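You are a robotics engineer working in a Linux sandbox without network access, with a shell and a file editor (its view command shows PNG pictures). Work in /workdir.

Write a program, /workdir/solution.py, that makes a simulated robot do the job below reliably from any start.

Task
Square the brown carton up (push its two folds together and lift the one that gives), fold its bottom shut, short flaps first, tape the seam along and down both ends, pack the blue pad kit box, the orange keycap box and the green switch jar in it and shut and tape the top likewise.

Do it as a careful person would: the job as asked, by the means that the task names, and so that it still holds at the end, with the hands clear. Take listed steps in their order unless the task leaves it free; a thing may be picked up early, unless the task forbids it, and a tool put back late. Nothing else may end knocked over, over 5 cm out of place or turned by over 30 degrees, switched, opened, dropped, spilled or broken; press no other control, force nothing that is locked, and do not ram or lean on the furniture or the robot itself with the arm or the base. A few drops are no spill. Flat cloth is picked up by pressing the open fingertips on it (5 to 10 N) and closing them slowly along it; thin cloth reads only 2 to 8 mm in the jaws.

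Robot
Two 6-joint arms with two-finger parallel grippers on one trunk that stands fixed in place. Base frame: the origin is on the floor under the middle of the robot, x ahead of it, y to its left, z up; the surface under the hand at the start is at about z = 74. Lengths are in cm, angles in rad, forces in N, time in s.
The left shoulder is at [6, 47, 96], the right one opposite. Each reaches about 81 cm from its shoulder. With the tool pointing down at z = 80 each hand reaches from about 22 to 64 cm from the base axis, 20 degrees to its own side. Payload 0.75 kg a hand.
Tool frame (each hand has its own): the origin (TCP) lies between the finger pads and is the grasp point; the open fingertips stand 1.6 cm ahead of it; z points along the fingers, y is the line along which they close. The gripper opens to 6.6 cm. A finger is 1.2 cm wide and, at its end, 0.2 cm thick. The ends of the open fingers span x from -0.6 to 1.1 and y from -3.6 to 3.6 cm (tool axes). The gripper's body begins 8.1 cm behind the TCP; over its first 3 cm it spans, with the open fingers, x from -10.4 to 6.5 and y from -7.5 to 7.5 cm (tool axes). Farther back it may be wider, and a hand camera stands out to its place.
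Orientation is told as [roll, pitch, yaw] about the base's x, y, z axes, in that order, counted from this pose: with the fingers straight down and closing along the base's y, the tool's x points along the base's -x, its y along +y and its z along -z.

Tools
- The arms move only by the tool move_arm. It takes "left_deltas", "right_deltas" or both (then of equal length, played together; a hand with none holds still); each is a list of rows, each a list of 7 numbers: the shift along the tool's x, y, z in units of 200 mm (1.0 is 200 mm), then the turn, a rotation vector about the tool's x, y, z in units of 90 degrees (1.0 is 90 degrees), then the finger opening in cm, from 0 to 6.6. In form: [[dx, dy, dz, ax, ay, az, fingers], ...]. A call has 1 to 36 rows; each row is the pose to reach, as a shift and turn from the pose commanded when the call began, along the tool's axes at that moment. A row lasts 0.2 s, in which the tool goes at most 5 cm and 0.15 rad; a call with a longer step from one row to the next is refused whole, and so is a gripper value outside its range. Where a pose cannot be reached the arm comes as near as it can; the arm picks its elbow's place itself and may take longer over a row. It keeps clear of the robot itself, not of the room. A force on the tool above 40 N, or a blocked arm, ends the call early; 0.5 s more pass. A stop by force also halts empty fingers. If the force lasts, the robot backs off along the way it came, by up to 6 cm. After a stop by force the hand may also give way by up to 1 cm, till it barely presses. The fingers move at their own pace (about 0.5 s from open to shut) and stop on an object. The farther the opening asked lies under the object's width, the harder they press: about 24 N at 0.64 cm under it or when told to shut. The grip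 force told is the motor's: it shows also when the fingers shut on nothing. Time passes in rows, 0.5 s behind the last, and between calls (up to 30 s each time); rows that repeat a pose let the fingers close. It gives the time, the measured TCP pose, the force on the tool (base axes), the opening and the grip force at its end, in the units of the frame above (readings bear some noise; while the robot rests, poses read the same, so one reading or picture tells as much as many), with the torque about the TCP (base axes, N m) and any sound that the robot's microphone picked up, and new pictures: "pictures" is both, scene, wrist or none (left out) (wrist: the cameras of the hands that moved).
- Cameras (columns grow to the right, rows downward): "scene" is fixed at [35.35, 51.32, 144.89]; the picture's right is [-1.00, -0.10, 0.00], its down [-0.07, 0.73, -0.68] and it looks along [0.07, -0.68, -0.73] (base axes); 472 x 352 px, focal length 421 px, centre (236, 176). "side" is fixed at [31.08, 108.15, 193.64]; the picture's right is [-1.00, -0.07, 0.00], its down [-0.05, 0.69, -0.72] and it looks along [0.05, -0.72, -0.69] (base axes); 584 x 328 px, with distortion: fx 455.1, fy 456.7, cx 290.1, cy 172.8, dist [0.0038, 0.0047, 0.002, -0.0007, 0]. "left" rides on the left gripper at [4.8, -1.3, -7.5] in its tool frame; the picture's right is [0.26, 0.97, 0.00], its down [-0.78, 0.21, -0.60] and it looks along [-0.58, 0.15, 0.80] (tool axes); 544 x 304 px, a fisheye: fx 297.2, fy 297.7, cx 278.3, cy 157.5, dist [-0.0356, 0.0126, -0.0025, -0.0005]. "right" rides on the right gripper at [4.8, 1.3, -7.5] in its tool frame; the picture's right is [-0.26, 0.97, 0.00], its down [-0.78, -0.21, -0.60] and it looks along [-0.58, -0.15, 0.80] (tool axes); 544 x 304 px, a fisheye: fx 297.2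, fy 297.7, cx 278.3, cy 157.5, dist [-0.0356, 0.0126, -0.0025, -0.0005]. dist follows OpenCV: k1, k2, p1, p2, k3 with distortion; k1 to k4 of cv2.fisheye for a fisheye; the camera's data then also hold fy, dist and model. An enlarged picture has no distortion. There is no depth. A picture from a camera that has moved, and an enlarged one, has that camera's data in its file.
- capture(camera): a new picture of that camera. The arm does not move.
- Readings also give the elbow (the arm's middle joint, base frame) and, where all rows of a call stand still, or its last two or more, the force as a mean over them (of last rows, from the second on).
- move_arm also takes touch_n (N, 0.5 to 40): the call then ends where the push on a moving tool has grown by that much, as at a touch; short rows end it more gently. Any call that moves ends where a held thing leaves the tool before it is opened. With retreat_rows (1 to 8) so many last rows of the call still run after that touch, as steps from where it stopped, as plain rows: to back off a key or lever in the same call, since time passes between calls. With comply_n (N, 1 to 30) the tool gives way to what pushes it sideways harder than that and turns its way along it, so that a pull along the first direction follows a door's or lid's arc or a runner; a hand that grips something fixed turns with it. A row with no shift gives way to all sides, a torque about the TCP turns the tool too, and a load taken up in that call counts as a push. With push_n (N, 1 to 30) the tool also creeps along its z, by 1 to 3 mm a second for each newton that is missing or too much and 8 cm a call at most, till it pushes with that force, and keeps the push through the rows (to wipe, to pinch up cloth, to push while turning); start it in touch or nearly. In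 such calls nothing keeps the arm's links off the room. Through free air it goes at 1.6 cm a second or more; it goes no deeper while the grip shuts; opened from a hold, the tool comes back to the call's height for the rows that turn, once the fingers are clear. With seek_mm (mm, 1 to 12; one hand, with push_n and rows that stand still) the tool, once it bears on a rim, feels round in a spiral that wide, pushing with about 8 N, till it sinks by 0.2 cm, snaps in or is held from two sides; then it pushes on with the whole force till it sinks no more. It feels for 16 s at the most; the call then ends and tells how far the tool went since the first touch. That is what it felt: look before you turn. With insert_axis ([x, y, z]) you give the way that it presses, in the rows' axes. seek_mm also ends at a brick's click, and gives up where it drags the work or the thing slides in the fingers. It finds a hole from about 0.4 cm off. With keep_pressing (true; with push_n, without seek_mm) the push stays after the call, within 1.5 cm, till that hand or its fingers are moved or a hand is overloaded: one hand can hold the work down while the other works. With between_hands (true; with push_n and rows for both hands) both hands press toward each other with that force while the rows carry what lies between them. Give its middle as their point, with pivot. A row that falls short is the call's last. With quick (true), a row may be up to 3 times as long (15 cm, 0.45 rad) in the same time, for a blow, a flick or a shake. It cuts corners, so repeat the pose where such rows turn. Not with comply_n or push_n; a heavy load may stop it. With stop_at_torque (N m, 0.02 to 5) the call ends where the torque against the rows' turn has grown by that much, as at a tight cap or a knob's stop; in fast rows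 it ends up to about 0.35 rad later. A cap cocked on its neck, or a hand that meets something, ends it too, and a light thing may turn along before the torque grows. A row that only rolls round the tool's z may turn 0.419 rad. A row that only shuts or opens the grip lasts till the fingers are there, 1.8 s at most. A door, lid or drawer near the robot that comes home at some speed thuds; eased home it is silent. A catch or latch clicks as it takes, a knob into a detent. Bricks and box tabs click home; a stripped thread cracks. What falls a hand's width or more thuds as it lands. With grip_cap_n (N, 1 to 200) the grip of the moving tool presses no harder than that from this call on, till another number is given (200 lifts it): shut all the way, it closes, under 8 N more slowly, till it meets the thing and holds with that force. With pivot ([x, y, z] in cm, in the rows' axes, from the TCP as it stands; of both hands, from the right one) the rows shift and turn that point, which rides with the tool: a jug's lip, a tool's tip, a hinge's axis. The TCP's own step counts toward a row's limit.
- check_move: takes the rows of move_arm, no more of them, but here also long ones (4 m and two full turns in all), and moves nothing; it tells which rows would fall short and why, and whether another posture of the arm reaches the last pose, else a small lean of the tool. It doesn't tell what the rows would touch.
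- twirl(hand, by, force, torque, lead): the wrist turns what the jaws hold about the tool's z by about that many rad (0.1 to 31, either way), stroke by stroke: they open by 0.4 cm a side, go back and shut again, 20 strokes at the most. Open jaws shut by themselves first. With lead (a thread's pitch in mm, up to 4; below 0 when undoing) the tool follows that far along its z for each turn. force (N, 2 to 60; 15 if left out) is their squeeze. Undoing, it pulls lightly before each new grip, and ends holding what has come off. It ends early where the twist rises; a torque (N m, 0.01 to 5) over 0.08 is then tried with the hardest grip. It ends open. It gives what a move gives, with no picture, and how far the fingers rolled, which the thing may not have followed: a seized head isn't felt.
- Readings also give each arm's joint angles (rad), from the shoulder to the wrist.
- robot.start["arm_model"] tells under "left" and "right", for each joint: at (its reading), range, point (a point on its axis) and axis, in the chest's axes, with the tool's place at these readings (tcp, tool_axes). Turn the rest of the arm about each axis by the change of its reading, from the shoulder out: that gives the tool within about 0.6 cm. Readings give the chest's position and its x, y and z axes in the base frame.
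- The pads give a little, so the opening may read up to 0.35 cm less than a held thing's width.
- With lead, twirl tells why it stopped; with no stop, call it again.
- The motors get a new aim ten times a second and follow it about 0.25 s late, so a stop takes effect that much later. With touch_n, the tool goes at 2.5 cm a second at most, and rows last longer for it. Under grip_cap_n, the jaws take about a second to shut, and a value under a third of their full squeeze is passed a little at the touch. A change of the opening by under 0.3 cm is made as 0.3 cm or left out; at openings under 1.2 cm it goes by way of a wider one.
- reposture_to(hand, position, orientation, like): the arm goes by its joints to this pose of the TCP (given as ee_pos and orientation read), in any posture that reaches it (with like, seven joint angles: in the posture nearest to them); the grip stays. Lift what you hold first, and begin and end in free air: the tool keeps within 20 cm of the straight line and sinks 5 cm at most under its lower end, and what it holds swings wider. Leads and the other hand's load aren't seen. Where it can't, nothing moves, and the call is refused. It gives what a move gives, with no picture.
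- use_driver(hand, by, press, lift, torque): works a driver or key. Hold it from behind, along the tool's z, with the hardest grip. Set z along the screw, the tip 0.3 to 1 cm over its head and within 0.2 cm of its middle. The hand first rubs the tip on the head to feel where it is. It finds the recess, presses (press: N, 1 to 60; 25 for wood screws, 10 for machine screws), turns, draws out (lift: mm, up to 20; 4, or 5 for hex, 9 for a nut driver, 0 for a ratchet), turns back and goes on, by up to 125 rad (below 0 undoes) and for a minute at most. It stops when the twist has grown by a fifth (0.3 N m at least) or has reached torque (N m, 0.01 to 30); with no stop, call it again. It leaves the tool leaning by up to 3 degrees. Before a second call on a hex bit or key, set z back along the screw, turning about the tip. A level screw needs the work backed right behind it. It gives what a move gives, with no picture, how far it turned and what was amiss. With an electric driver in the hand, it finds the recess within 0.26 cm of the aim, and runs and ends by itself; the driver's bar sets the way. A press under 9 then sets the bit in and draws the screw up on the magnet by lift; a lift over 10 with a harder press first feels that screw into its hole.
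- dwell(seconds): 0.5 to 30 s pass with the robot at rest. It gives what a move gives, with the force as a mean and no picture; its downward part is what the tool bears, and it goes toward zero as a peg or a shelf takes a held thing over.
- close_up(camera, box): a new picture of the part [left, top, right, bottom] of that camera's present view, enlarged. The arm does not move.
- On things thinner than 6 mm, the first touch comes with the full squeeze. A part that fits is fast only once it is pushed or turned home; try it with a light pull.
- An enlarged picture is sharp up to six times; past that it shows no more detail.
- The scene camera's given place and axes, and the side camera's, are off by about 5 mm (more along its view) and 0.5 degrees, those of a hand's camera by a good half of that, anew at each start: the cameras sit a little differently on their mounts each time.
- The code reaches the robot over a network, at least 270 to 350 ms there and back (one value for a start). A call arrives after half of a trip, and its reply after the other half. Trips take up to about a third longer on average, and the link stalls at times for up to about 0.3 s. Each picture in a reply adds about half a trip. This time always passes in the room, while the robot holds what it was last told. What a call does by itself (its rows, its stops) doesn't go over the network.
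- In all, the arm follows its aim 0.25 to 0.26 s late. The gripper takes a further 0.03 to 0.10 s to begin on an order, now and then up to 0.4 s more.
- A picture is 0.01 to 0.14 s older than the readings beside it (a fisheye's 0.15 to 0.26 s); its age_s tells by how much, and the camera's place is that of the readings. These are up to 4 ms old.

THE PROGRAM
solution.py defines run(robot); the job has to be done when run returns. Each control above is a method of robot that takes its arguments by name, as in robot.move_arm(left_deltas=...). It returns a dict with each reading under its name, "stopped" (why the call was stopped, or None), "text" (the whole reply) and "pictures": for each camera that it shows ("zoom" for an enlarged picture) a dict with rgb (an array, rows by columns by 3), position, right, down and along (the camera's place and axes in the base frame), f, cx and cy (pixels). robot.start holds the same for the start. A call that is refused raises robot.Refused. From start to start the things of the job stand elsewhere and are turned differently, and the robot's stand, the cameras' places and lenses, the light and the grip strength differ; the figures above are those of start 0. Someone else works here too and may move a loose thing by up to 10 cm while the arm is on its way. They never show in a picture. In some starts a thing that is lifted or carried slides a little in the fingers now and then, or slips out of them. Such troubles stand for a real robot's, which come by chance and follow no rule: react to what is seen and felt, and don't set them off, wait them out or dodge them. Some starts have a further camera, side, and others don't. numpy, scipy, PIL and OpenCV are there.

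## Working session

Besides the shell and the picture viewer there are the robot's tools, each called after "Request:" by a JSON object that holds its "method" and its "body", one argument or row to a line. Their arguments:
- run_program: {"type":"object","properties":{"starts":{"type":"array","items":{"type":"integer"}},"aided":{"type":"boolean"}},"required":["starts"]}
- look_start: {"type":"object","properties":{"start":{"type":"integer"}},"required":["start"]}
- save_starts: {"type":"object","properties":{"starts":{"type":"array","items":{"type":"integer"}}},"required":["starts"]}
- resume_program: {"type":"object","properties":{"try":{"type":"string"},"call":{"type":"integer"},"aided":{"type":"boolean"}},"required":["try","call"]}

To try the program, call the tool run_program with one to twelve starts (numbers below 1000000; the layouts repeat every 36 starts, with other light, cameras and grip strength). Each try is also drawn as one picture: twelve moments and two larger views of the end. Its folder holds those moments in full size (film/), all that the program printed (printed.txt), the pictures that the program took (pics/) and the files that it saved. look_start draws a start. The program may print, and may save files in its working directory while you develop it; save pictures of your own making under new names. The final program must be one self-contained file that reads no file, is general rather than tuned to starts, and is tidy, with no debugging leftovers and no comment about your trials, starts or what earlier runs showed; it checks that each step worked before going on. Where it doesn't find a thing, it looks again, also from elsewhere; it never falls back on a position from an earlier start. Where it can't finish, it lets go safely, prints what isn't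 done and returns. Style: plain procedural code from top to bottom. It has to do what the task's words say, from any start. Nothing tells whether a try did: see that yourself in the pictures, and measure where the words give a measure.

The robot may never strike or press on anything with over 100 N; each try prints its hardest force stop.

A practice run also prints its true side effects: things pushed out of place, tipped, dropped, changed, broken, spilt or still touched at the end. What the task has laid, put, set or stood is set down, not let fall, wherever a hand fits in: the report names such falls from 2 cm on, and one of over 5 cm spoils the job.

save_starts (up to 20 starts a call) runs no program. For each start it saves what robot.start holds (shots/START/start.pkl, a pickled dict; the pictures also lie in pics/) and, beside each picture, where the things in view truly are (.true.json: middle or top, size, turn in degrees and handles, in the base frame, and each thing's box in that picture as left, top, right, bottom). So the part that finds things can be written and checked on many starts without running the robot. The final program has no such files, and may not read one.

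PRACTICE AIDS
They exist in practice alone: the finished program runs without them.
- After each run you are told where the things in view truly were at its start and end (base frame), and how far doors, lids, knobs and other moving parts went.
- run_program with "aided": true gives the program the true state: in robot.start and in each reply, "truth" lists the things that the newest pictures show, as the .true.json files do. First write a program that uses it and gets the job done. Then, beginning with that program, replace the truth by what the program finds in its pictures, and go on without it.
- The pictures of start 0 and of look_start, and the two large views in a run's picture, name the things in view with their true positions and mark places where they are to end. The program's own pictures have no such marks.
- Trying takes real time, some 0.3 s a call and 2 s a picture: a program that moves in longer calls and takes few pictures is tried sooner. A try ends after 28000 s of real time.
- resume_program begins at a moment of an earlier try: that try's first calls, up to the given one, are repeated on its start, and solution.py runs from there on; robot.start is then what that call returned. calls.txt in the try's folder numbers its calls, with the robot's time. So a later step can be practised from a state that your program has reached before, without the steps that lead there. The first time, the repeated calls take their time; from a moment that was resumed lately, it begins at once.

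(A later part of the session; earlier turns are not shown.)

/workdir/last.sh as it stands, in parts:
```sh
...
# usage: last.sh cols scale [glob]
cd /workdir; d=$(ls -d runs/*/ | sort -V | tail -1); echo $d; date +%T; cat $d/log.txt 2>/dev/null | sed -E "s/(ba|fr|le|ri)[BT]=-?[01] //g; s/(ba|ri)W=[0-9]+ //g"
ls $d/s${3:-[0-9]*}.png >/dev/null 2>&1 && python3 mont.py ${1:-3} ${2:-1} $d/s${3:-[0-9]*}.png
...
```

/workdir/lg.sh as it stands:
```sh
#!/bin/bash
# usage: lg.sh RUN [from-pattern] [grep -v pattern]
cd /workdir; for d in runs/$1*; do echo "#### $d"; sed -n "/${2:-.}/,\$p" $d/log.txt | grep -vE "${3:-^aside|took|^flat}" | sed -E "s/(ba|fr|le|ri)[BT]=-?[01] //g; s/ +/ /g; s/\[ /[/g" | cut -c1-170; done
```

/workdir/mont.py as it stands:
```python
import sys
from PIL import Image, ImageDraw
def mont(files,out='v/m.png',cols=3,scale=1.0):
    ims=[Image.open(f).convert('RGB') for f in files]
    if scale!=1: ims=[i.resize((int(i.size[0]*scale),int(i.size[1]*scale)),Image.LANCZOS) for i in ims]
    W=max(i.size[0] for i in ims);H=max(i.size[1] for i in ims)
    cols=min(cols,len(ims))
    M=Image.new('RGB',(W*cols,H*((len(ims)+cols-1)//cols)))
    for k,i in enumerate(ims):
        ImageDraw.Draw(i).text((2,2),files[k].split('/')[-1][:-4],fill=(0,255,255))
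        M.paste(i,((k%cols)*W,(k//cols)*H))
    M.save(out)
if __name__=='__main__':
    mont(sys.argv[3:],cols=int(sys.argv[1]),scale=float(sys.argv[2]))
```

```bash
cd /workdir && ./lg.sh 064_start127 | tail -45; ./lg.sh 064_start100 standing | tail -32;  ./lg.sh 064_start108 taped | tail -22
```

```text
#### runs/064_start127
 TEXT 66 stopped in row 3 (left hand): the held thing left the tool; the commanded pose is now the measured one
 STOPPED 66 stopped in row 3 (left hand): the held thing left the tool; the commanded pose is now the measured one
moved orange keycap box 3.4 [57.3 15.6 74. ] (array([58.3, 24.7, 74. ]), array([-0.1, 1. , 0. ]))
== cleared call 201 t=210
 press l p=[40. 2.9 76. ] err=[0.2 0.1 1. ] F=[-11. 15. 17.] o=0.0 g=25.0
 press r p=[44.8 -25.1 76.9] err=[0.2 -0.1 1. ] F=[-4. -3. 13.] o=0.0 g=25.3
dragged [42.6 -6.5 74. ] -89 [42. -6.7 74. ]
== dragged call 232 t=249
lift [0.15, -0.08]
 70 l p=[41.7 6.2 76.4] err=[1.9 0.9 1.3] F=[-2. 10. 22.] o=0.0 g=23.7
 70 r p=[42.4 -27.8 88.8] err=[2.1 -4.2 -0.3] F=[-1. -22. 2.] o=0.8 g=0.1
70: t=288 c=[44.6 -9.3 80.9] az=-91 w=[1. -0. -0.] leW=2 
 STOPPED 257 stopped in row 7 (right hand): the arm was blocked (hand on something outside); the commanded pose is now the 
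 90 r p=[43.8 -27.2 89.8] err=[0. 0. 0.] F=[-1. -2. 1.] o=2.62 g=0.1
90: t=291 c=[45.8 -7.9 81.6] az=-90 w=[1. -0. -0.] leW=2 
squared: t=308 c=[44.2 -7.1 74.6] az=-98 w=[1. -0.1 -0. ] leW=2 
== squared call 276 t=308
lift [0.05, -0.07]
 70 l p=[48.2 15.2 77.2] err=[3.9 2.8 2.1] F=[-1. 14. 32.] o=0.0 g=24.5
 70 r p=[42.8 -21.3 88.1] err=[2.6 -5.1 -1. ] F=[-14. -34. 8.] o=0.46 g=0.1
70: t=348 c=[48. -3.3 81.7] az=-99 w=[1. -0.2 0. ] leW=2 
 STOPPED 301 stopped in row 6 (right hand): the arm was blocked; the commanded pose is now the measured one
 90 r p=[44.1 -20. 88.8] err=[0. 0. 0.] F=[8. 0. -1.] o=2.7 g=0.0
90: t=350 c=[48.9 -3.2 76.5] az=-100 w=[1. -0.2 -0. ] leW=16 
squared: t=367 c=[49. -3.2 76.4] az=-100 w=[1. -0.2 -0. ] leW=16 
== squared call 320 t=367
 90 r p=[45.6 -5.8 90.2] err=[-0.3 -0.2 -0.1] F=[-8. -7. -1.] o=4.48 g=0.1
90: t=396 c=[49.1 -2.2 76.7] az=-100 w=[1. -0.2 -0. ] leW=18 
squared: t=422 c=[49.1 -2.2 76.7] az=-100 w=[1. -0.2 -0. ] leW=18 
== squared call 360 t=422
 90 r p=[47.6 -6.9 90.6] err=[1.6 -2.2 0.2] F=[-14. -22. 9.] o=5.09 g=32.2
90: t=459 c=[52.6 4.1 82.2] az=-97 w=[1. -0.1 -0. ] leW=58 
 TEXT 391 stopped in row 5 (right hand): the held thing left the tool; the commanded pose is now the measured one
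 STOPPED 391 stopped in row 5 (right hand): the held thing left the tool; the commanded pose is now the measured one
squared: t=483 c=[51.3 2. 76.9] az=-103 w=[1. -0.2 -0. ] leW=20 
== squared call 407 t=483
FAILED square
 [5] dc=(5.1,-7.3) daz=13 sh=87 | l 9 tip r=9.3 a=-59 s=-1.5 e=(-0.1,0.1,-0.0) o=4.2
 [18] dc=(5.1,-7.3) daz=13 sh=87 | l 9 tip r=8.3 a=-57 s=-1.9 e=(-0.1,0.0,-0.2) o=4.2
 [31] dc=(5.1,-7.3) daz=13 sh=87 | l 9 tip r=7.1 a=-57 s=-2.0 e=(-0.1,0.1,-0.4) o=4.2
 [45] dc=(5.1,-7.3) daz=13 sh=87 | l 9 tip r=6.0 a=-60 s=-2.2 e=(-0.1,0.1,-0.7) o=4.2
 [62] dc=(5.1,-7.3) daz=13 sh=87 | l 9 tip r=5.2 a=-59 s=-2.4 e=(-0.1,0.1,-0.2) o=3.6
 [78] dc=(5.1,-7.3) daz=13 sh=87 | l 9 tip r=4.0 a=-70 s=-2.6 e=(-0.1,0.0,-0.1) o=2.6
 [93] dc=(5.1,-7.3) daz=13 sh=87 | l 9 tip r=3.5 a=-88 s=-2.6 e=(-0.1,0.1,-0.1) o=1.6
 [93] dc=(5.1,-7.3) daz=13 sh=87 | l 9 tip r=3.4 a=-88 s=-2.5 e=(-0.0,0.2,-0.1) o=1.6
released: t=542 c=[31.8 -15.7 86.6] az=175 w=[-0. -0. -1.] baB=49 frB=9 leB=90 leW=88 riB=91 
== longs call 498 t=542
 [-55, -35] dc=(5.0,-1.0) daz=3 sh=87 | l 10 tip r=6.6 a=-60 s=-4.1 e=(-0.1,0.1,0.7) o=6.6 | r 49 tip r=4.3 a=-24 s=5.5 e=(0.0,-0.0,0.0) o=4.8
 [-65, -22] dc=(4.7,-3.1) daz=9 sh=87 | l 10 tip r=6.3 a=-81 s=-2.6 e=(-0.1,0.2,0.7) o=6.6 | r 49 tip r=4.6 a=23 s=5.6 e=(0.1,-0.0,-0.0) o=4.8
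 [0, -12] dc=(4.7,-4.7) daz=12 sh=87 | l 10 tip r=6.1 a=-101 s=-2.0 e=(-0.0,0.2,0.8) o=5.8 | r 49 tip r=6.4 a=44 s=5.6 e=(0.2,0.0,0.0) o=4.2
 [0, 5] dc=(4.9,-4.8) daz=10 sh=88 | l 10 tip r=6.0 a=-98 s=-2.4 e=(-0.1,0.3,0.6) o=5.8 | r 53 tip r=7.4 a=49 s=5.3 e=(0.0,0.0,0.0) o=4.2
 [0, 18] dc=(4.8,-5.0) daz=10 sh=88 | l 10 tip r=6.0 a=-97 s=-2.5 e=(-0.1,0.2,0.7) o=5.8 | r 49 tip r=8.5 a=56 s=5.0 e=(0.1,0.1,0.0) o=4.2
 [0, 31] dc=(4.8,-5.0) daz=10 sh=88 | l 10 tip r=5.9 a=-97 s=-2.5 e=(-0.0,0.2,0.7) o=5.8 | r 49 tip r=9.1 a=62 s=4.9 e=(0.2,0.2,-0.1) o=4.2
 [0, 45] dc=(4.9,-5.1) daz=11 sh=88 | l 9 tip r=6.3 a=-104 s=-2.4 e=(-0.1,0.1,-0.2) o=5.8 | r 55 tip r=9.9 a=67 s=4.6 e=(0.2,0.1,0.1) o=4.2
 [0, 62] dc=(4.8,-5.4) daz=11 sh=88 | l 9 tip r=6.3 a=-96 s=-2.3 e=(0.0,0.0,0.7) o=5.8 | r 66 tip r=10.9 a=75 s=4.2 e=(0.2,0.1,0.2) o=3.5
 [0, 78] dc=(4.9,-5.6) daz=11 sh=88 | l 9 tip r=6.9 a=-103 s=-2.2 e=(-0.1,-0.1,-0.1) o=5.8 | r 75 tip r=11.4 a=83 s=4.1 e=(0.2,0.0,0.2) o=2.6
 [0, 94] dc=(5.1,-6.9) daz=14 sh=88 | l 9 tip r=7.9 a=-95 s=-1.3 e=(0.1,0.0,0.7) o=5.8 | r 73 tip r=12.4 a=89 s=3.9 e=(0.3,-0.1,0.3) o=0.0
 [-15] dc=(5.1,-6.9) daz=14 sh=88 | l 9 tip r=10.7 a=-61 s=-1.1 e=(-0.2,0.0,0.7) o=4.2
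 [5] dc=(5.1,-6.9) daz=14 sh=88 | l 9 tip r=9.5 a=-54 s=-1.3 e=(-0.1,0.1,0.8) o=4.2
 [18] dc=(5.1,-6.9) daz=14 sh=88 | l 9 tip r=8.4 a=-52 s=-1.7 e=(-0.2,0.2,0.6) o=4.2
 [31] dc=(5.1,-6.9) daz=14 sh=88 | l 9 tip r=6.8 a=-52 s=-2.1 e=(-0.1,0.0,-0.0) o=4.2
 [45] dc=(5.1,-6.9) daz=14 sh=88 | l 9 tip r=5.8 a=-53 s=-2.2 e=(-0.1,0.1,-0.1) o=4.2
 [62] dc=(5.1,-6.9) daz=14 sh=88 | l 9 tip r=4.6 a=-56 s=-2.5 e=(-0.0,0.0,0.0) o=3.6
 [78] dc=(5.1,-6.9) daz=14 sh=88 | l 9 tip r=3.9 a=-56 s=-2.3 e=(-0.1,0.3,0.9) o=2.6
 [93] dc=(5.1,-6.9) daz=14 sh=88 | l 9 tip r=2.9 a=-87 s=-2.7 e=(0.0,0.2,0.7) o=1.6
 [93] dc=(5.1,-6.9) daz=14 sh=88 | l 9 tip r=3.1 a=-95 s=-2.9 e=(0.0,-0.1,0.3) o=1.6
released: t=614 c=[31.2 -23.3 86.6] az=-171 w=[-0. -0. -1.] baB=49 frB=9 leB=90 leW=87 riB=91 
== longs call 577 t=614
FAILED the long bottom flaps are not folded
#### runs/064_start108
== taped call 690 t=770
{'name': 'red tape gun', 'centre': [53.0, -56.3, 76.9], 'size': [30.7, 12.5, 5.8], 'yaw': -19.0, 'tilt': 0, 'foot_top_z': [74.0, 79.8], 'handles': [[43.6, -54.9, 76.9]]}
 LIMIT 700 right ['far'] [52.6 -23.4 102.5] [0.32, 0.75, 0.58, 0.41, 1.91, -1.56] 59.4
FAILED not standing
```

```bash
cd /workdir && ./lg.sh 064_start100 standing | head -48;  ./lg.sh 064_start108 '== mid' | tail -22; sed -n '/== taped/,$p' runs/064_start108/log.txt | tail -12 | cut -c1-200
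```

```text
#### runs/064_start100
standing: t=344 c=[33.6 -5.2 86.6] az=170 w=[-0. -0. -1.] leW=90 
== standing call 280 t=344
ready? [-1.4 0.8 0. ] 4
ready? [-0.2 0.1 0. ] 4
 [5, 5] dc=(0.1,0.0) daz=0 sh=87 | l 3 tip r=4.8 a=-2 s=0.0 e=(-0.2,0.0,-0.2) o=4.4 | r 2 tip r=4.9 a=-1 s=0.1 e=(-0.2,0.1,-0.1) o=4.4
 [20, 20] dc=(0.3,-0.4) daz=-0 sh=85 | l 10 tip r=4.8 a=5 s=0.1 e=(-0.8,-0.3,-0.1) o=4.4 | r 10 tip r=4.9 a=7 s=-0.1 e=(-1.1,0.4,0.1) o=4.4
 [36, 36] dc=(0.2,-0.6) daz=-1 sh=85 | l 26 tip r=4.7 a=20 s=-0.1 e=(-1.4,-0.8,0.4) o=4.4 | r 25 tip r=4.8 a=20 s=-0.2 e=(-2.0,0.8,0.5) o=4.4
 [54, 54] dc=(0.3,-0.1) daz=-1 sh=85 | l 52 tip r=4.6 a=46 s=-0.3 e=(-1.2,-1.0,0.7) o=4.4 | r 57 tip r=4.7 a=50 s=-0.3 e=(-1.8,0.5,0.7) o=4.4
 [72, 72] dc=(0.1,0.2) daz=-2 sh=87 | l 79 tip r=4.6 a=73 s=-0.3 e=(-0.9,-0.9,0.4) o=4.4 | r 82 tip r=4.4 a=73 s=-0.3 e=(-1.4,0.4,0.7) o=4.4
 [90, 90] dc=(0.1,0.2) daz=-2 sh=88 | l 95 tip r=4.5 a=89 s=-0.3 e=(-0.7,-0.7,0.5) o=4.4 | r 102 tip r=4.5 a=93 s=-0.3 e=(-0.9,0.3,0.5) o=4.4
 [98, 98] dc=(0.4,0.4) daz=-3 sh=87 | l 97 tip r=4.9 a=91 s=-0.2 e=(0.4,-0.2,0.7) o=2.5 | r 104 tip r=5.6 a=96 s=-0.4 e=(0.2,-0.1,0.3) o=2.5
 [108, 108] dc=(0.4,0.3) daz=-4 sh=87 | l 112 tip r=5.0 a=107 s=-0.3 e=(0.7,0.1,0.4) o=0.0 | r 109 tip r=5.6 a=103 s=-0.5 e=(0.6,-0.5,0.2) o=0.0
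 [122, 122] dc=(0.2,0.2) daz=-4 sh=88 | l 123 tip r=4.6 a=118 s=-0.4 e=(0.8,0.4,0.3) o=0.0 | r 125 tip r=5.3 a=120 s=-0.3 e=(0.8,-0.6,-0.3) o=0.0
 [133, 133] dc=(0.3,0.1) daz=-4 sh=88 | l 133 tip r=4.5 a=130 s=-0.5 e=(1.0,0.4,0.3) o=0.0 | r 132 tip r=4.9 a=127 s=-0.3 e=(0.9,-0.5,-0.4) o=0.0
 [142, 142] dc=(0.2,0.2) daz=-4 sh=88 | l 141 tip r=4.4 a=137 s=-0.5 e=(1.2,0.6,0.2) o=0.0 | r 138 tip r=4.7 a=133 s=-0.4 e=(1.1,-0.5,-0.4) o=0.0
 [149, 149] dc=(0.3,0.0) daz=-3 sh=88 | l 150 tip r=4.2 a=147 s=-0.5 e=(1.3,0.5,0.2) o=0.0 | r 146 tip r=4.7 a=140 s=-0.4 e=(1.2,-0.6,-0.5) o=0.0
 [155, 155] dc=(0.1,0.1) daz=-3 sh=87 | l 153 tip r=4.3 a=149 s=-0.6 e=(1.4,0.5,0.2) o=0.0 | r 152 tip r=4.3 a=147 s=-0.3 e=(1.3,-0.6,-0.4) o=0.0
 [155, 155] dc=(0.2,0.1) daz=-3 sh=88 | l 153 tip r=4.3 a=151 s=-0.6 e=(1.5,0.5,0.2) o=0.0 | r 152 tip r=4.4 a=146 s=-0.3 e=(1.3,-0.6,-0.3) o=0.0
shorts: t=433 c=[35. -5.8 86.6] az=167 w=[-0. -0. -1.] leB=91 leW=88 riB=91 
== shorts call 380 t=433
 [5, 5] dc=(0.0,0.2) daz=0 sh=87 | l 2 tip r=4.6 a=2 s=-0.0 e=(-0.1,0.0,-0.2) o=4.2 | r 2 tip r=4.6 a=-4 s=-0.1 e=(-0.1,-0.2,-0.2) o=4.2
 [18, 18] dc=(0.1,0.3) daz=0 sh=87 | l 11 tip r=4.7 a=13 s=0.0 e=(-0.5,0.2,-0.1) o=4.2 | r 11 tip r=4.6 a=6 s=-0.2 e=(-0.4,-0.5,-0.1) o=4.3
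 [31, 31] dc=(0.1,0.3) daz=0 sh=87 | l 18 tip r=4.1 a=20 s=0.7 e=(-1.4,1.0,-0.3) o=4.3 | r 27 tip r=4.5 a=21 s=-0.4 e=(-0.4,-0.9,0.0) o=4.3
 [45, 45] dc=(-0.0,-0.3) daz=-1 sh=87 | l 22 tip r=3.2 a=26 s=1.1 e=(-2.2,1.9,-0.3) o=4.2 | r 52 tip r=4.4 a=44 s=-0.5 e=(-0.6,-1.1,-0.2) o=4.3
 [62, 62] dc=(-0.6,-1.5) daz=-4 sh=88 | l 22 tip r=3.3 a=27 s=0.9 e=(-1.9,2.2,1.3) o=3.8 | r 73 tip r=6.2 a=66 s=-0.5 e=(-0.1,-0.8,0.1) o=3.6
 [78, 78] dc=(-0.6,-2.7) daz=-4 sh=88 | l 19 tip r=3.9 a=25 s=0.9 e=(-1.2,2.4,3.8) o=3.1 | r 86 tip r=7.4 a=81 s=-0.5 e=(-0.1,-0.7,0.0) o=2.6
released: t=470 c=[33.9 -8.2 86.6] az=164 w=[-0. -0. -1.] baB=49 frB=9 leB=91 leW=89 riB=91 
== longs call 419 t=470
 [-55, -35] dc=(5.0,-1.2) daz=4 sh=87 | l 10 tip r=6.4 a=-67 s=-3.9 e=(-0.1,0.1,-0.0) o=6.6 | r 49 tip r=4.1 a=-23 s=5.6 e=(-0.0,-0.0,-0.1) o=4.8
 [-65, -22] dc=(4.9,-3.5) daz=9 sh=87 | l 10 tip r=6.4 a=-84 s=-2.9 e=(-0.1,0.1,-0.0) o=6.6 | r 49 tip r=4.7 a=27 s=5.8 e=(-0.1,-0.1,-0.2) o=4.8
 [0, -12] dc=(5.0,-4.9) daz=11 sh=87 | l 10 tip r=6.2 a=-102 s=-2.5 e=(-0.2,0.2,-0.0) o=5.8 | r 49 tip r=6.4 a=45 s=5.6 e=(-0.1,-0.1,-0.2) o=4.2
 [0, 5] dc=(5.0,-5.0) daz=10 sh=88 | l 11 tip r=6.2 a=-103 s=-2.5 e=(-0.3,0.4,0.0) o=5.8 | r 56 tip r=7.5 a=53 s=5.4 e=(-0.1,-0.0,-0.3) o=4.2
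 [0, 18] dc=(4.9,-5.2) daz=11 sh=88 | l 10 tip r=6.3 a=-103 s=-2.5 e=(-0.1,0.3,0.0) o=5.8 | r 49 tip r=8.6 a=60 s=5.3 e=(0.0,0.1,-0.3) o=4.2
 [0, 31] dc=(4.9,-5.3) daz=11 sh=87 | l 10 tip r=6.3 a=-103 s=-2.5 e=(-0.0,0.1,0.0) o=5.8 | r 49 tip r=9.3 a=64 s=4.8 e=(0.0,0.0,-0.3) o=4.2
 [0, 45] dc=(4.9,-5.3) daz=11 sh=87 | l 9 tip r=6.7 a=-105 s=-2.4 e=(-0.1,0.1,-0.4) o=5.8 | r 54 tip r=10.0 a=69 s=4.7 e=(0.1,0.0,-0.2) o=4.1
 [0, 62] dc=(5.0,-5.6) daz=12 sh=87 | l 9 tip r=6.8 a=-102 s=-2.1 e=(-0.1,0.2,-0.0) o=5.8 | r 64 tip r=10.9 a=75 s=4.4 e=(0.0,-0.0,0.1) o=3.6
 [0, 78] dc=(5.1,-5.9) daz=12 sh=87 | l 9 tip r=7.1 a=-101 s=-1.9 e=(-0.0,0.3,-0.0) o=5.8 | r 74 tip r=11.6 a=83 s=4.2 e=(-0.1,-0.1,0.1) o=2.5
 [0, 94] dc=(5.1,-7.3) daz=13 sh=87 | l 9 tip r=8.7 a=-102 s=-1.5 e=(-0.2,0.2,-0.5) o=5.8 | r 70 tip r=12.5 a=89 s=4.0 e=(0.1,-0.2,0.2) o=0.0
 [-15] dc=(5.1,-7.3) daz=13 sh=87 | l 9 tip r=10.7 a=-65 s=-1.0 e=(-0.1,0.1,-0.0) o=4.2
 [5] dc=(5.1,-7.3) daz=13 sh=87 | l 9 tip r=9.3 a=-59 s=-1.5 e=(-0.1,0.1,-0.0) o=4.2
 [18] dc=(5.1,-7.3) daz=13 sh=87 | l 9 tip r=8.3 a=-57 s=-1.9 e=(-0.1,0.0,-0.2) o=4.2
 [31] dc=(5.1,-7.3) daz=13 sh=87 | l 9 tip r=7.1 a=-57 s=-2.0 e=(-0.1,0.1,-0.4) o=4.2
 [45] dc=(5.1,-7.3) daz=13 sh=87 | l 9 tip r=6.0 a=-60 s=-2.2 e=(-0.1,0.1,-0.7) o=4.2
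 [62] dc=(5.1,-7.3) daz=13 sh=87 | l 9 tip r=5.2 a=-59 s=-2.4 e=(-0.1,0.1,-0.2) o=3.6
 [78] dc=(5.1,-7.3) daz=13 sh=87 | l 9 tip r=4.0 a=-70 s=-2.6 e=(-0.1,0.0,-0.1) o=2.6
 [93] dc=(5.1,-7.3) daz=13 sh=87 | l 9 tip r=3.5 a=-88 s=-2.6 e=(-0.1,0.1,-0.1) o=1.6
 [93] dc=(5.1,-7.3) daz=13 sh=87 | l 9 tip r=3.4 a=-88 s=-2.5 e=(-0.0,0.2,-0.1) o=1.6
#### runs/064_start108
== mid call 665 t=713
 TEXT 666 heard: rip
 TEXT 667 heard: rip, rip, rip, rip
 end r p=[26.7 -2.9 112.5] err=[0.4 -0.3 2.3] F=[5. 6. 8.] o=2.17 g=32.5
 lean 10.4 side -1.4 roller [-10.1 0.8 1. ]
end: t=728 c=[35.7 -5.5 86.6] az=170 w=[-0. -0. -1.] baB=90 frB=90 leB=90 leW=91 riB=94 
 tilt r p=[7.8 0.8 104.1] err=[-0.2 -0. 0.6] F=[-0. 1. -0.] o=2.17 g=31.7
 lean 54.0 side 2.8 roller [-16.5 -0.6 -2.8]
tilt: t=741 c=[35.7 -5.5 86.6] az=170 w=[-0. -0. -1.] baB=90 frB=90 leB=90 leW=91 riB=94 
 near r p=[12.4 -0. 98.7] err=[-0.9 0.2 0.6] F=[-4. 1. -0.] o=2.2 g=32.3
 lean 51.0 side 2.5 roller [-12.6 -0.6 -9.1]
near: t=756 c=[35.8 -5.5 86.6] az=170 w=[-0. -0. -1.] baB=90 frB=90 leB=90 leW=91 riB=94 
 TEXT 684 heard: snap
 off r p=[30.2 -3.8 118.2] err=[-0.1 -0.5 1. ] F=[-6. -9. -12.] o=2.2 g=32.5
 lean 7.0 side 0.5 roller [-7.5 -0.2 6.6]
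off: t=770 c=[36.3 0.7 90.4] az=170 w=[-0. 0.4 -0.9] baB=90 frB=90 leB=90 leW=91 riB=94 
== taped call 690 t=770
{'name': 'red tape gun', 'centre': [53.0, -56.3, 76.9], 'size': [30.7, 12.5, 5.8], 'yaw': -19.0, 'tilt': 0, 'foot_top_z': [74.0, 79.8], 'handles': [[43.6, -54.9, 76.9]]}
 LIMIT 700 right ['far'] [52.6 -23.4 102.5] [0.32, 0.75, 0.58, 0.41, 1.91, -1.56] 59.4
FAILED not standing
== taped call 690 t=770
{'name': 'red tape gun', 'centre': [53.0, -56.3, 76.9], 'size': [30.7, 12.5, 5.8], 'yaw': -19.0, 'tilt': 0, 'foot_top_z': [74.0, 79.8], 'handles': [[43.6, -54.9, 76.9]]}
  LIMIT 700 right ['far'] [ 52.6 -23.4 102.5] [0.32, 0.75, 0.58, 0.41, 1.91, -1.56] 59.4
FAILED not standing
```

View /workdir/runs/064_start108/film.png

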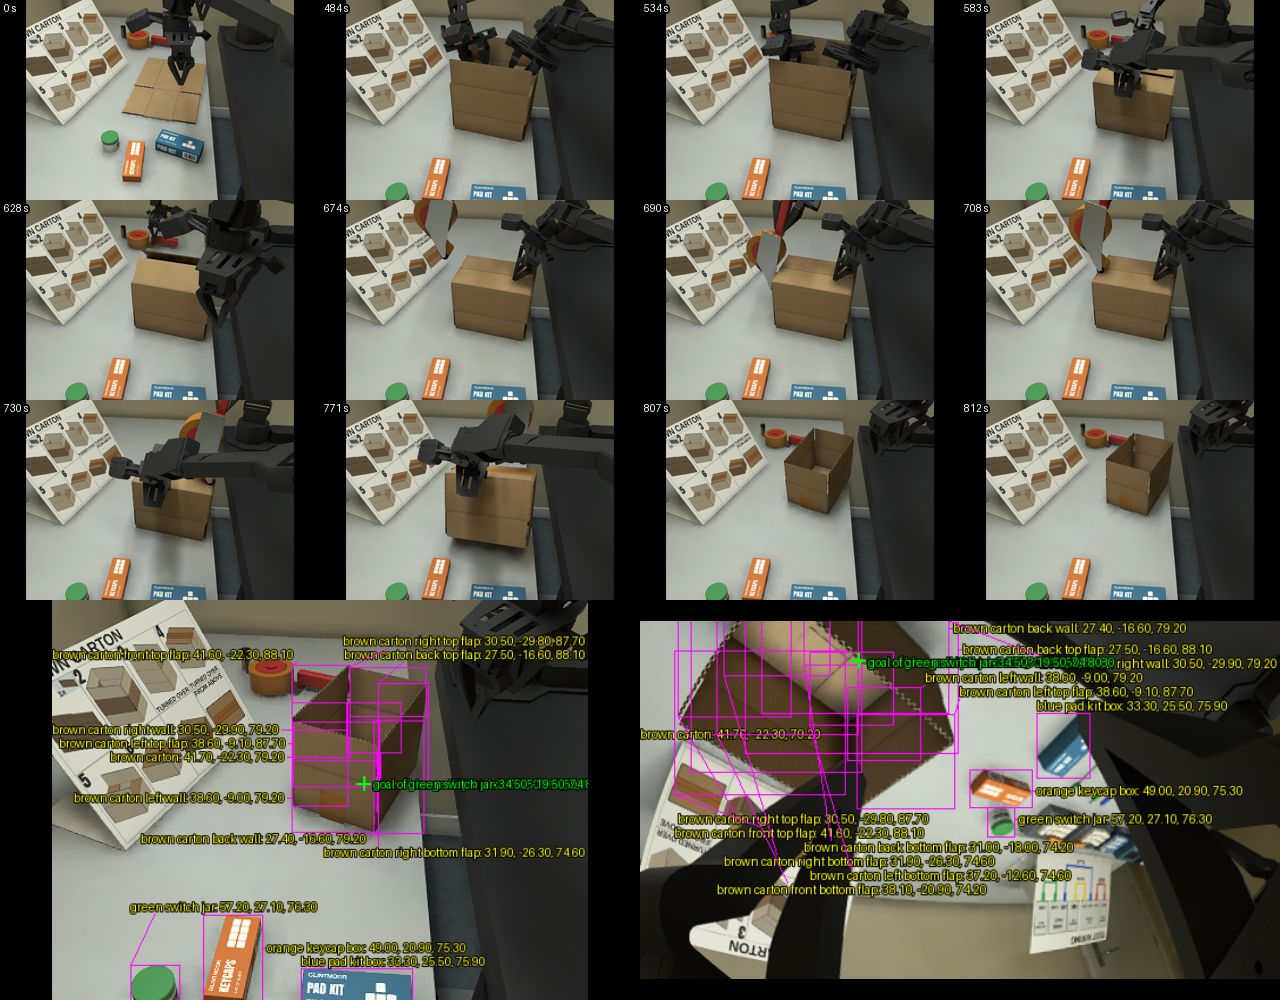

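```bash
cd /workdir && ls runs/064_start108/film; python3 mont.py 2 1.4 runs/064_start108/film/*0[89]*.png runs/064_start108/film/*10*.png 2>&1 | tail -1; grep -n -A12 '^ *68[0-9]' runs/064_start108/calls.txt | cut -c1-200 | head -14; sed -n '/== hold/,/== mid/p' runs/064_start108/log.txt | cut -c1-150
```

```text
00_0s.png
01_484s.png
02_534s.png
03_583s.png
04_628s.png
05_674s.png
06_690s.png
07_708s.png
08_730s.png
09_771s.png
10_807s.png
11_812s.png
680:680 756.6 s capture
681:681 757.1 s capture
682:682 757.6 s capture
683:683 758.1 s capture
684:684 766.5 s move_arm
685:685 768.1 s move_arm
686:686 769.6 s move_arm
687:687 770.0 s capture
688:688 770.4 s capture
689:689 770.9 s capture
690-690 771.5 s capture
691-691 774.7 s move_arm
692-692 778.9 s move_arm
693-693 780.1 s move_arm
== hold call 613 t=669
   sight lean 21.2 side 6.3 roller [15.9 -2.5  3.1]
   sight lean 17.6 side 1.2 roller [15.  -0.3  1.7]
  hover r p=[ 48.4  -6.8 112.4] err=[ 0.1 -0.  -0.1] F=[14. 12.  3.] o=2.17 g=32.3
   lean 18.3 side 0.4 roller [15.2 -0.   1.2]
hover: t=681 c=[35.8 -5.2 86.6] az=170 w=[-0. -0. -1.] baB=90 baT=3 frB=90 leB=90 leW=91 riB=94 
== hover call 634 t=681
  wall r p=[ 46.5  -7.8 104.1] err=[ 2.3 -1.8  0.4] F=[18.  8. -3.] o=2.17 g=32.8
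   lean 15.8 side 1.5 roller [12.6 -1.7 -7.4]
wall: t=688 c=[35.7 -5.3 86.7] az=170 w=[-0. -0. -1.] baB=90 baT=3 frB=90 leB=90 leW=91 riB=94 
  TEXT 645 heard: rip, rip
  TEXT 646 heard: rip
  on r p=[ 44.9  -6.5 112.5] err=[ 0.3 -0.4  2.3] F=[9. 6. 8.] o=2.17 g=32.4
   lean 12.7 side -0.5 roller [ 9.7 -0.   1. ]
on: t=705 c=[35.7 -5.3 86.6] az=170 w=[-0. -0. -1.] baB=90 baT=2 frB=90 leB=90 leW=91 riB=94 
   sight lean 13.1 side -1.2 roller [9.8 0.2 1. ]
  TEXT 657 heard: rip, rip
  mid r p=[ 39.1  -5.3 112.5] err=[ 0.4 -0.4  2.3] F=[9. 6. 8.] o=2.17 g=32.4
   lean 12.7 side -0.5 roller [3.6 0.3 1. ]
mid: t=713 c=[35.7 -5.3 86.6] az=170 w=[-0. -0. -1.] baB=90 baT=2 frB=90 leB=90 leW=91 riB=94 
== mid call 665 t=713
```

```bash
cd /workdir && python3 mont.py 2 1.5 runs/064_start108/film/08_730s.png runs/064_start108/film/09_771s.png; python3 - <<'E'
import pickle,glob
import numpy as np
np.set_printoptions(precision=1,suppress=True)
for f in sorted(glob.glob('runs/064_start108/state/*.pkl'),key=lambda s:int(s.split('/')[-1][:-4]))[-3:]:
    S=pickle.load(open(f,'rb')); r=S['reply']; print(f,r['left_ee_pos'],r['left_opening'],r['left_ft_force'],S['aim']['left'][0])
E
```

```text
runs/064_start108/state/634.pkl [29.41, -4.17, 93.62] 3.92 [-0.5, -2.4, 13.1] [29.2 -3.7 92.3]
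runs/064_start108/state/665.pkl [29.26, -4.22, 93.64] 3.95 [-1.5, -0.4, 11.6] [29.2 -3.7 92.3]
runs/064_start108/state/690.pkl [40.06, 5.22, 99.07] 0.0 [-0.2, 0.2, -6.1] [39.9  5.1 99.8]
```

View /workdir/v/m.png

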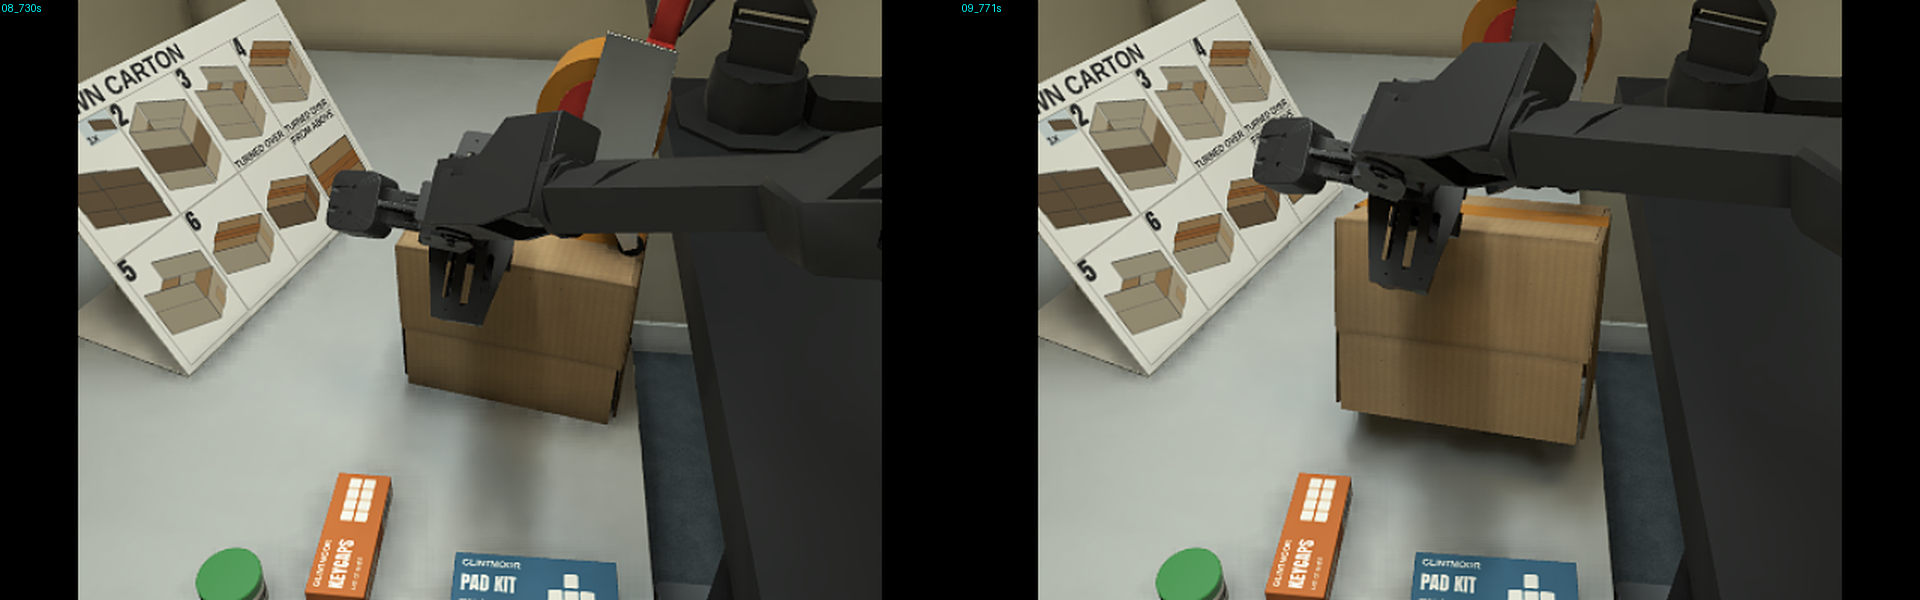

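```bash
cd /workdir && for s in 101 109 103; do ./lg.sh 064_start$s '== spread' '^aside|^flat' | sed -n '1,/== packed/p' | cut -c1-200; done; grep -h -E '^lift|^squared|^press |^ready' runs/064_*/log.txt | cut -c1-90
```

```text
#### runs/064_start101
== spread call 630 t=760
 took blue pad kit box l p=[55.3 27.3 77.3] err=[-0.6 -0. -1.3] F=[6. -3. -8.] o=5.4 g=9.7
 in l p=[28.7 -2. 80.3] err=[0.2 0.1 0.3] F=[1. -2. 1.] o=5.4 g=9.6
 down l p=[28.7 -2.1 78.6] err=[0.3 0.1 0.3] F=[1. -2. 0.] o=5.4 g=10.0
 {'blue': (array([-5.9, 0.3, 2.6]), 2), 'oran': (array([-9.6, 25.8, 1.3]), 11), 'gree': (array([13.7, 23.2, 2.2]), 0)}
 took orange keycap box l p=[28.8 24.2 77.5] err=[-0.5 0.3 -0.4] F=[1. 0. -7.] o=4.78 g=9.8
 in l p=[41.4 -4.7 83.3] err=[1.8 -0.6 4.2] F=[-4. 7. 20.] o=4.78 g=9.6
 down l p=[42.2 -5. 83.3] err=[2.6 -0.9 5.8] F=[-8. 13. 26.] o=4.75 g=10.0
 {'blue': (array([-5.3, 0.2, 2.6]), 2), 'oran': (array([8.4, 0. , 2. ]), 1), 'gree': (array([13.8, 23.3, 2.2]), 0)}
 took green switch jar l p=[51.7 18.8 78.9] err=[-0.2 0.2 -0.9] F=[2. -1. -5.] o=4.86 g=9.9
 in l p=[34.3 -4.2 81.2] err=[0.3 -0.1 1. ] F=[-0. -2. 2.] o=4.86 g=9.8
 down l p=[34.3 -4.1 79.5] err=[0.3 -0. 1. ] F=[-0. 0. 2.] o=4.86 g=9.4
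 {'blue': (array([-5.9, 0.4, 2.6]), 1), 'oran': (array([8.3, 0.1, 2. ]), 1), 'gree': (array([0.6, -1.6, 2.6]), -69)}
packed: t=960 c=[34.3 -2. 79.2] az=-10 w=[-0. -0. 1.] baB=90 baT=-32 frB=90 frT=-32 leB=90 leW=89 riB=90 
== packed call 820 t=960
#### runs/064_start109
== spread call 681 t=825
 took blue pad kit box l p=[38. 26.4 77.7] err=[-0.5 0.4 -0.9] F=[-0. 0. -9.] o=5.32 g=11.7
 in l p=[29.5 -2. 80.8] err=[0.3 -0.3 0.8] F=[-0. -0. 0.] o=5.32 g=11.3
 down l p=[29.4 -1.9 79.1] err=[0.3 -0.3 0.8] F=[1. -1. 1.] o=5.32 g=11.2
 {'blue': (array([-6. , 0.1, 2.6]), 0), 'oran': (array([9.2, 25.6, 1.3]), 14), 'gree': (array([16.2, 33.1, 2.3]), 14)}
 took orange keycap box l p=[49.7 20.1 77. ] err=[-0.4 0.3 -0.9] F=[6. -3. -7.] o=4.67 g=10.8
 in l p=[42. -5.2 83. ] err=[1.6 -0.8 3.8] F=[-3. 7. 20.] o=4.67 g=10.5
 down l p=[42.7 -5.5 82.9] err=[2.3 -1.1 5.5] F=[-6. 12. 30.] o=4.67 g=10.2
 {'blue': (array([-5.3, -0.2, 2.6]), 0), 'oran': (array([8.4, -0.6, 2. ]), 1), 'gree': (array([16.2, 33.1, 2.3]), 14)}
 took green switch jar l p=[58.1 26.9 78.6] err=[-0.5 0.2 -1.2] F=[-0. 0. -6.] o=4.75 g=11.9
 in l p=[34.9 -3.6 80. ] err=[0.2 0.3 -0.2] F=[-2. 1. 1.] o=4.75 g=11.5
 down l p=[35.2 -3.7 78.7] err=[0.5 0.3 0.2] F=[2. -2. 5.] o=4.74 g=11.7
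 {'blue': (array([-6.3, -0.1, 2.6]), 0), 'oran': (array([7.6, -0.5, 2. ]), 2), 'gree': (array([0.2, -1.5, 2.6]), -67)}
packed: t=1013 c=[34.4 -1.7 79.2] az=-13 w=[-0. -0. 1.] baB=90 baT=-28 frB=90 frT=-30 leB=90 leW=90 riB=90 
== packed call 865 t=1013
#### runs/064_start103
== spread call 602 t=696
 took blue pad kit box l p=[24.9 23.1 78.1] err=[-0.1 0.4 -0.5] F=[2. -1. -8.] o=5.32 g=11.7
 in l p=[30.3 -2.2 80.4] err=[0.1 -0.1 0.4] F=[0. 1. 2.] o=5.32 g=12.2
 down l p=[30.2 -2.2 78.6] err=[0. -0.1 0.3] F=[-2. 3. 1.] o=5.32 g=12.2
 {'blue': (array([-6.4, -0.3, 2.6]), 0), 'oran': (array([8.4, 24.6, 1.3]), 61), 'gree': (array([-1.6, 30. , 2.3]), 27)}
 took orange keycap box l p=[51.4 18.3 76.9] err=[-0.3 0.3 -0.9] F=[6. -3. -6.] o=4.65 g=11.2
 in l p=[41.1 -5.3 79.8] err=[-0.1 -0.1 0.6] F=[0. 0. 2.] o=4.65 g=12.4
 down l p=[41.1 -5.3 78. ] err=[-0.1 -0.1 0.5] F=[-1. 2. 3.] o=4.65 g=11.7
 {'blue': (array([-6.4, -0.3, 2.6]), 0), 'oran': (array([6.2, -0.5, 2. ]), 1), 'gree': (array([-1.6, 30. , 2.3]), 27)}
 took green switch jar l p=[42.6 26.8 79.3] err=[-0.2 0. -0.5] F=[-2. -1. -6.] o=4.87 g=10.8
 in l p=[35.6 -4.8 80.2] err=[0.1 -0.2 0. ] F=[0. -1. 2.] o=4.87 g=10.5
 down l p=[35.5 -4.7 78.5] err=[0. -0.1 0. ] F=[0. 1. 5.] o=4.87 g=10.5
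 {'blue': (array([-6.7, -0.3, 2.6]), 0), 'oran': (array([6.2, -0.5, 2. ]), 1), 'gree': (array([-0.1, -2.2, 2.6]), -49)}
packed: t=888 c=[36.1 -2.5 79.2] az=-16 w=[-0. -0. 1.] baB=90 baT=-27 frB=90 frT=-26 leB=90 leW=87 riB=90 
== packed call 793 t=888
lift [-0.29, 0.21]
squared: t=239 c=[ 44.9 -10.2  81.5] az=-114 w=[ 0.9 -0.4 -0. ] leW=73 
press 0.9
squared: t=312 c=[45.4 -8.2 81.9] az=-113 w=[ 0.9 -0.4 -0. ] leW=92 
ready? [-1.4  0.8  0. ] 4
ready? [-0.2  0.1  0. ] 4
lift [-0.42, -0.03]
squared: t=237 c=[39.8 -7.5 81.6] az=-92 w=[ 1. -0. -0.] leW=74 
press 0.9
squared: t=303 c=[40.  -5.4 81.9] az=-92 w=[ 1. -0. -0.] leW=92 
ready? [-0.   0.4  0. ] 2
ready? [ 3.2 -0.3  0. ] -2
ready? [-0.2  0.2  0. ] 2
lift [-0.12, -0.07]
squared: t=278 c=[ 39.4 -14.6  81.8] az=-93 w=[ 1. -0. -0.] leW=80 
ready? [-0.4  0.5  0. ] 0
ready? [ 1.5 -0.1  0. ] -2
lift [0.25, 0.41]
squared: t=276 c=[ 40.3 -13.7  80.3] az=-93 w=[ 1.  -0.1 -0. ] leW=52 
press 0.65
squared: t=340 c=[41.1 -8.7 81.9] az=-93 w=[ 1. -0. -0.] leW=92 
ready? [-1.2  1.8  0. ] 4
ready? [-0.1  1.5  0. ] 4
lift [-0.06, -0.13]
squared: t=281 c=[ 43.  -12.9  79.7] az=-88 w=[ 1.  0. -0.] leW=45 
press 1.15
squared: t=353 c=[43.  -7.5 81.9] az=-88 w=[ 1.  0. -0.] leW=91 
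ready? [1.2 0.3 0. ] 0
ready? [ 3.3 -0.7  0. ] 8
ready? [0.1 0.5 0. ] 0
lift [0.15, -0.08]
squared: t=308 c=[44.2 -7.1 74.6] az=-98 w=[ 1.  -0.1 -0. ] leW=2 
lift [0.05, -0.07]
squared: t=367 c=[49.  -3.2 76.4] az=-100 w=[ 1.  -0.2 -0. ] leW=16 
squared: t=422 c=[49.1 -2.2 76.7] az=-100 w=[ 1.  -0.2 -0. ] leW=18 
squared: t=483 c=[51.3  2.  76.9] az=-103 w=[ 1.  -0.2 -0. ] leW=20 
```

```bash
cd /workdir && for s in 101 103 108 109; do grep -E '^ +\[(31, 31|45, 45)\]' runs/064_start$s/log.txt | cut -c1-175; done; grep -E '^(shorts|released|closed|flipped|spread)' runs/064_start10[139]/log.txt | cut -d/ -f2- | sed -E "s/(ba|fr|le|ri)[BT]=-?[01] //g; s/ +/ /g; s/log.txt://; s/w=\[[^]]*\]//" | cut -c5-170
```

```text
   [31, 31] dc=(0.2,0.5) daz=0 sh=87 | l 21 tip r=4.3 a=25 s=0.5 e=(-1.1,0.8,-0.3) o=4.2 | r 24 tip r=4.5 a=20 s=0.0 e=(-0.4,-0.4,0.0) o=4.2
   [45, 45] dc=(0.2,0.5) daz=0 sh=87 | l 34 tip r=4.3 a=39 s=0.5 e=(-1.5,1.3,0.1) o=4.2 | r 39 tip r=4.5 a=36 s=0.1 e=(-0.3,-0.5,0.2) o=4.2
   [31, 31] dc=(0.0,0.0) daz=0 sh=89 | l 44 tip r=4.9 a=27 s=-0.0 e=(0.1,-0.1,0.0) o=4.2 | r 52 tip r=4.8 a=28 s=0.1 e=(0.1,0.0,-0.1) o=4.2
   [45, 45] dc=(0.0,0.0) daz=0 sh=89 | l 44 tip r=4.8 a=41 s=0.0 e=(0.1,-0.1,-0.1) o=4.2 | r 52 tip r=4.7 a=40 s=0.0 e=(-0.0,0.0,-0.1) o=4.2
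   [31, 31] dc=(0.3,0.2) daz=-1 sh=87 | l 30 tip r=4.7 a=26 s=-0.0 e=(-1.2,0.6,0.2) o=4.2 | r 28 tip r=4.5 a=23 s=-0.1 e=(-0.4,-0.4,-0.1) o=4.3
   [45, 45] dc=(0.3,0.2) daz=-1 sh=87 | l 46 tip r=4.7 a=42 s=0.0 e=(-1.2,0.9,0.3) o=4.2 | r 45 tip r=4.4 a=40 s=-0.3 e=(-0.4,-0.8,-0.1) o=4.2
   [31, 31] dc=(0.4,0.3) daz=1 sh=88 | l 25 tip r=4.7 a=23 s=0.2 e=(-1.1,1.1,0.2) o=4.2 | r 28 tip r=4.4 a=23 s=0.2 e=(-0.5,-0.6,-0.2) o=4.2
   [45, 45] dc=(0.3,0.2) daz=0 sh=89 | l 43 tip r=4.6 a=38 s=0.3 e=(-1.3,1.5,0.5) o=4.2 | r 40 tip r=4.6 a=41 s=0.3 e=(-0.3,-0.6,-0.0) o=4.2
   [31, 31] dc=(0.4,0.3) daz=0 sh=88 | l 20 tip r=4.4 a=21 s=0.1 e=(-1.5,1.0,0.0) o=4.2 | r 22 tip r=4.5 a=21 s=-0.1 e=(-0.5,-0.3,0.0) o=4.2
   [45, 45] dc=(0.4,-0.2) daz=0 sh=88 | l 26 tip r=3.7 a=26 s=0.6 e=(-2.3,1.9,0.3) o=4.2 | r 42 tip r=4.7 a=44 s=0.2 e=(-0.4,-0.4,-0.1) o=4.2
start101/shorts: t=399 c=[35.2 -5.7 86.6] az=167  leB=87 leW=88 riB=90 
start101/released: t=442 c=[35.1 -5.4 86.6] az=166  baB=50 frB=48 leB=87 leW=89 riB=90 
start101/closed: t=658 c=[36.1 -5.6 86.6] az=170  baB=90 frB=90 leB=90 leW=89 riB=90 
start101/flipped: t=696 c=[38.2 -2.8 79.2] az=-16  baB=90 frB=90 leB=90 leW=89 riB=90 
start101/spread: t=756 c=[34.1 -2.4 79.2] az=-10  baB=90 baT=-65 frB=90 frT=-64 leB=90 leW=89 riB=90 
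start101/shorts: t=1026 c=[34.5 -1.9 79.2] az=-9  baB=90 baT=-32 frB=90 frT=-32 leT=75 leW=89 riB=90 riT=86 
start101/released: t=1099 c=[34.1 -2.5 79.2] az=-5  baB=90 baT=52 frT=44 leT=87 leW=89 riT=88 
start101/released: t=1141 c=[34.1 -2.5 79.2] az=-5  baB=90 baT=52 frT=45 leT=87 leW=89 riB=90 riT=88 
start103/shorts: t=372 c=[34.4 -5.4 86.6] az=163  leB=100 leW=87 riB=100 
start103/released: t=413 c=[34.3 -5.1 86.6] az=162  baB=50 frB=50 leB=96 leW=87 riB=97 
start103/closed: t=626 c=[34.9 -4.8 86.6] az=164  baB=90 frB=90 leB=90 riB=90 
start103/flipped: t=664 c=[36.5 -2.6 79.2] az=-16  baB=90 frB=90 leB=90 leW=87 riB=90 
start103/spread: t=693 c=[35.7 -2.8 79.2] az=-15  baB=90 baT=-56 frB=90 frT=-55 leB=90 leW=87 riB=90 
start103/shorts: t=951 c=[36. -2.7 79.2] az=-15  baB=90 baT=-27 frB=90 frT=-26 leT=76 leW=88 riB=90 riT=86 
start103/released: t=1020 c=[34.9 -4.2 79.2] az=-13  baB=90 baT=52 frT=48 leT=88 leW=88 riB=90 riT=88 
start109/shorts: t=448 c=[36.7 -5.1 86.6] az=163  leB=96 leW=87 riB=96 
start109/released: t=490 c=[36.4 -5.8 86.6] az=164  baB=48 frB=50 leB=87 leW=90 riB=91 
start109/closed: t=723 c=[37.4 -5.4 86.6] az=168  baB=90 frB=90 leB=90 leW=90 riB=91 
start109/flipped: t=762 c=[38.8 -3.2 79.2] az=-7  baB=90 frB=90 leB=90 leW=90 riB=90 
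start109/spread: t=821 c=[34.8 -2.1 79.2] az=-13  baB=90 baT=-58 frB=90 frT=-62 leB=90 leW=90 riB=90 
start109/shorts: t=1079 c=[34.5 -1.7 79.2] az=-14  baB=90 baT=-28 frB=90 frT=-30 leB=90 leT=78 leW=90 riB=90 riT=83 
start109/released: t=1151 c=[34.6 -1.8 79.2] az=-10  baB=90 baT=52 frB=90 frT=48 leB=90 leT=87 leW=90 riB=90 riT=87 
```

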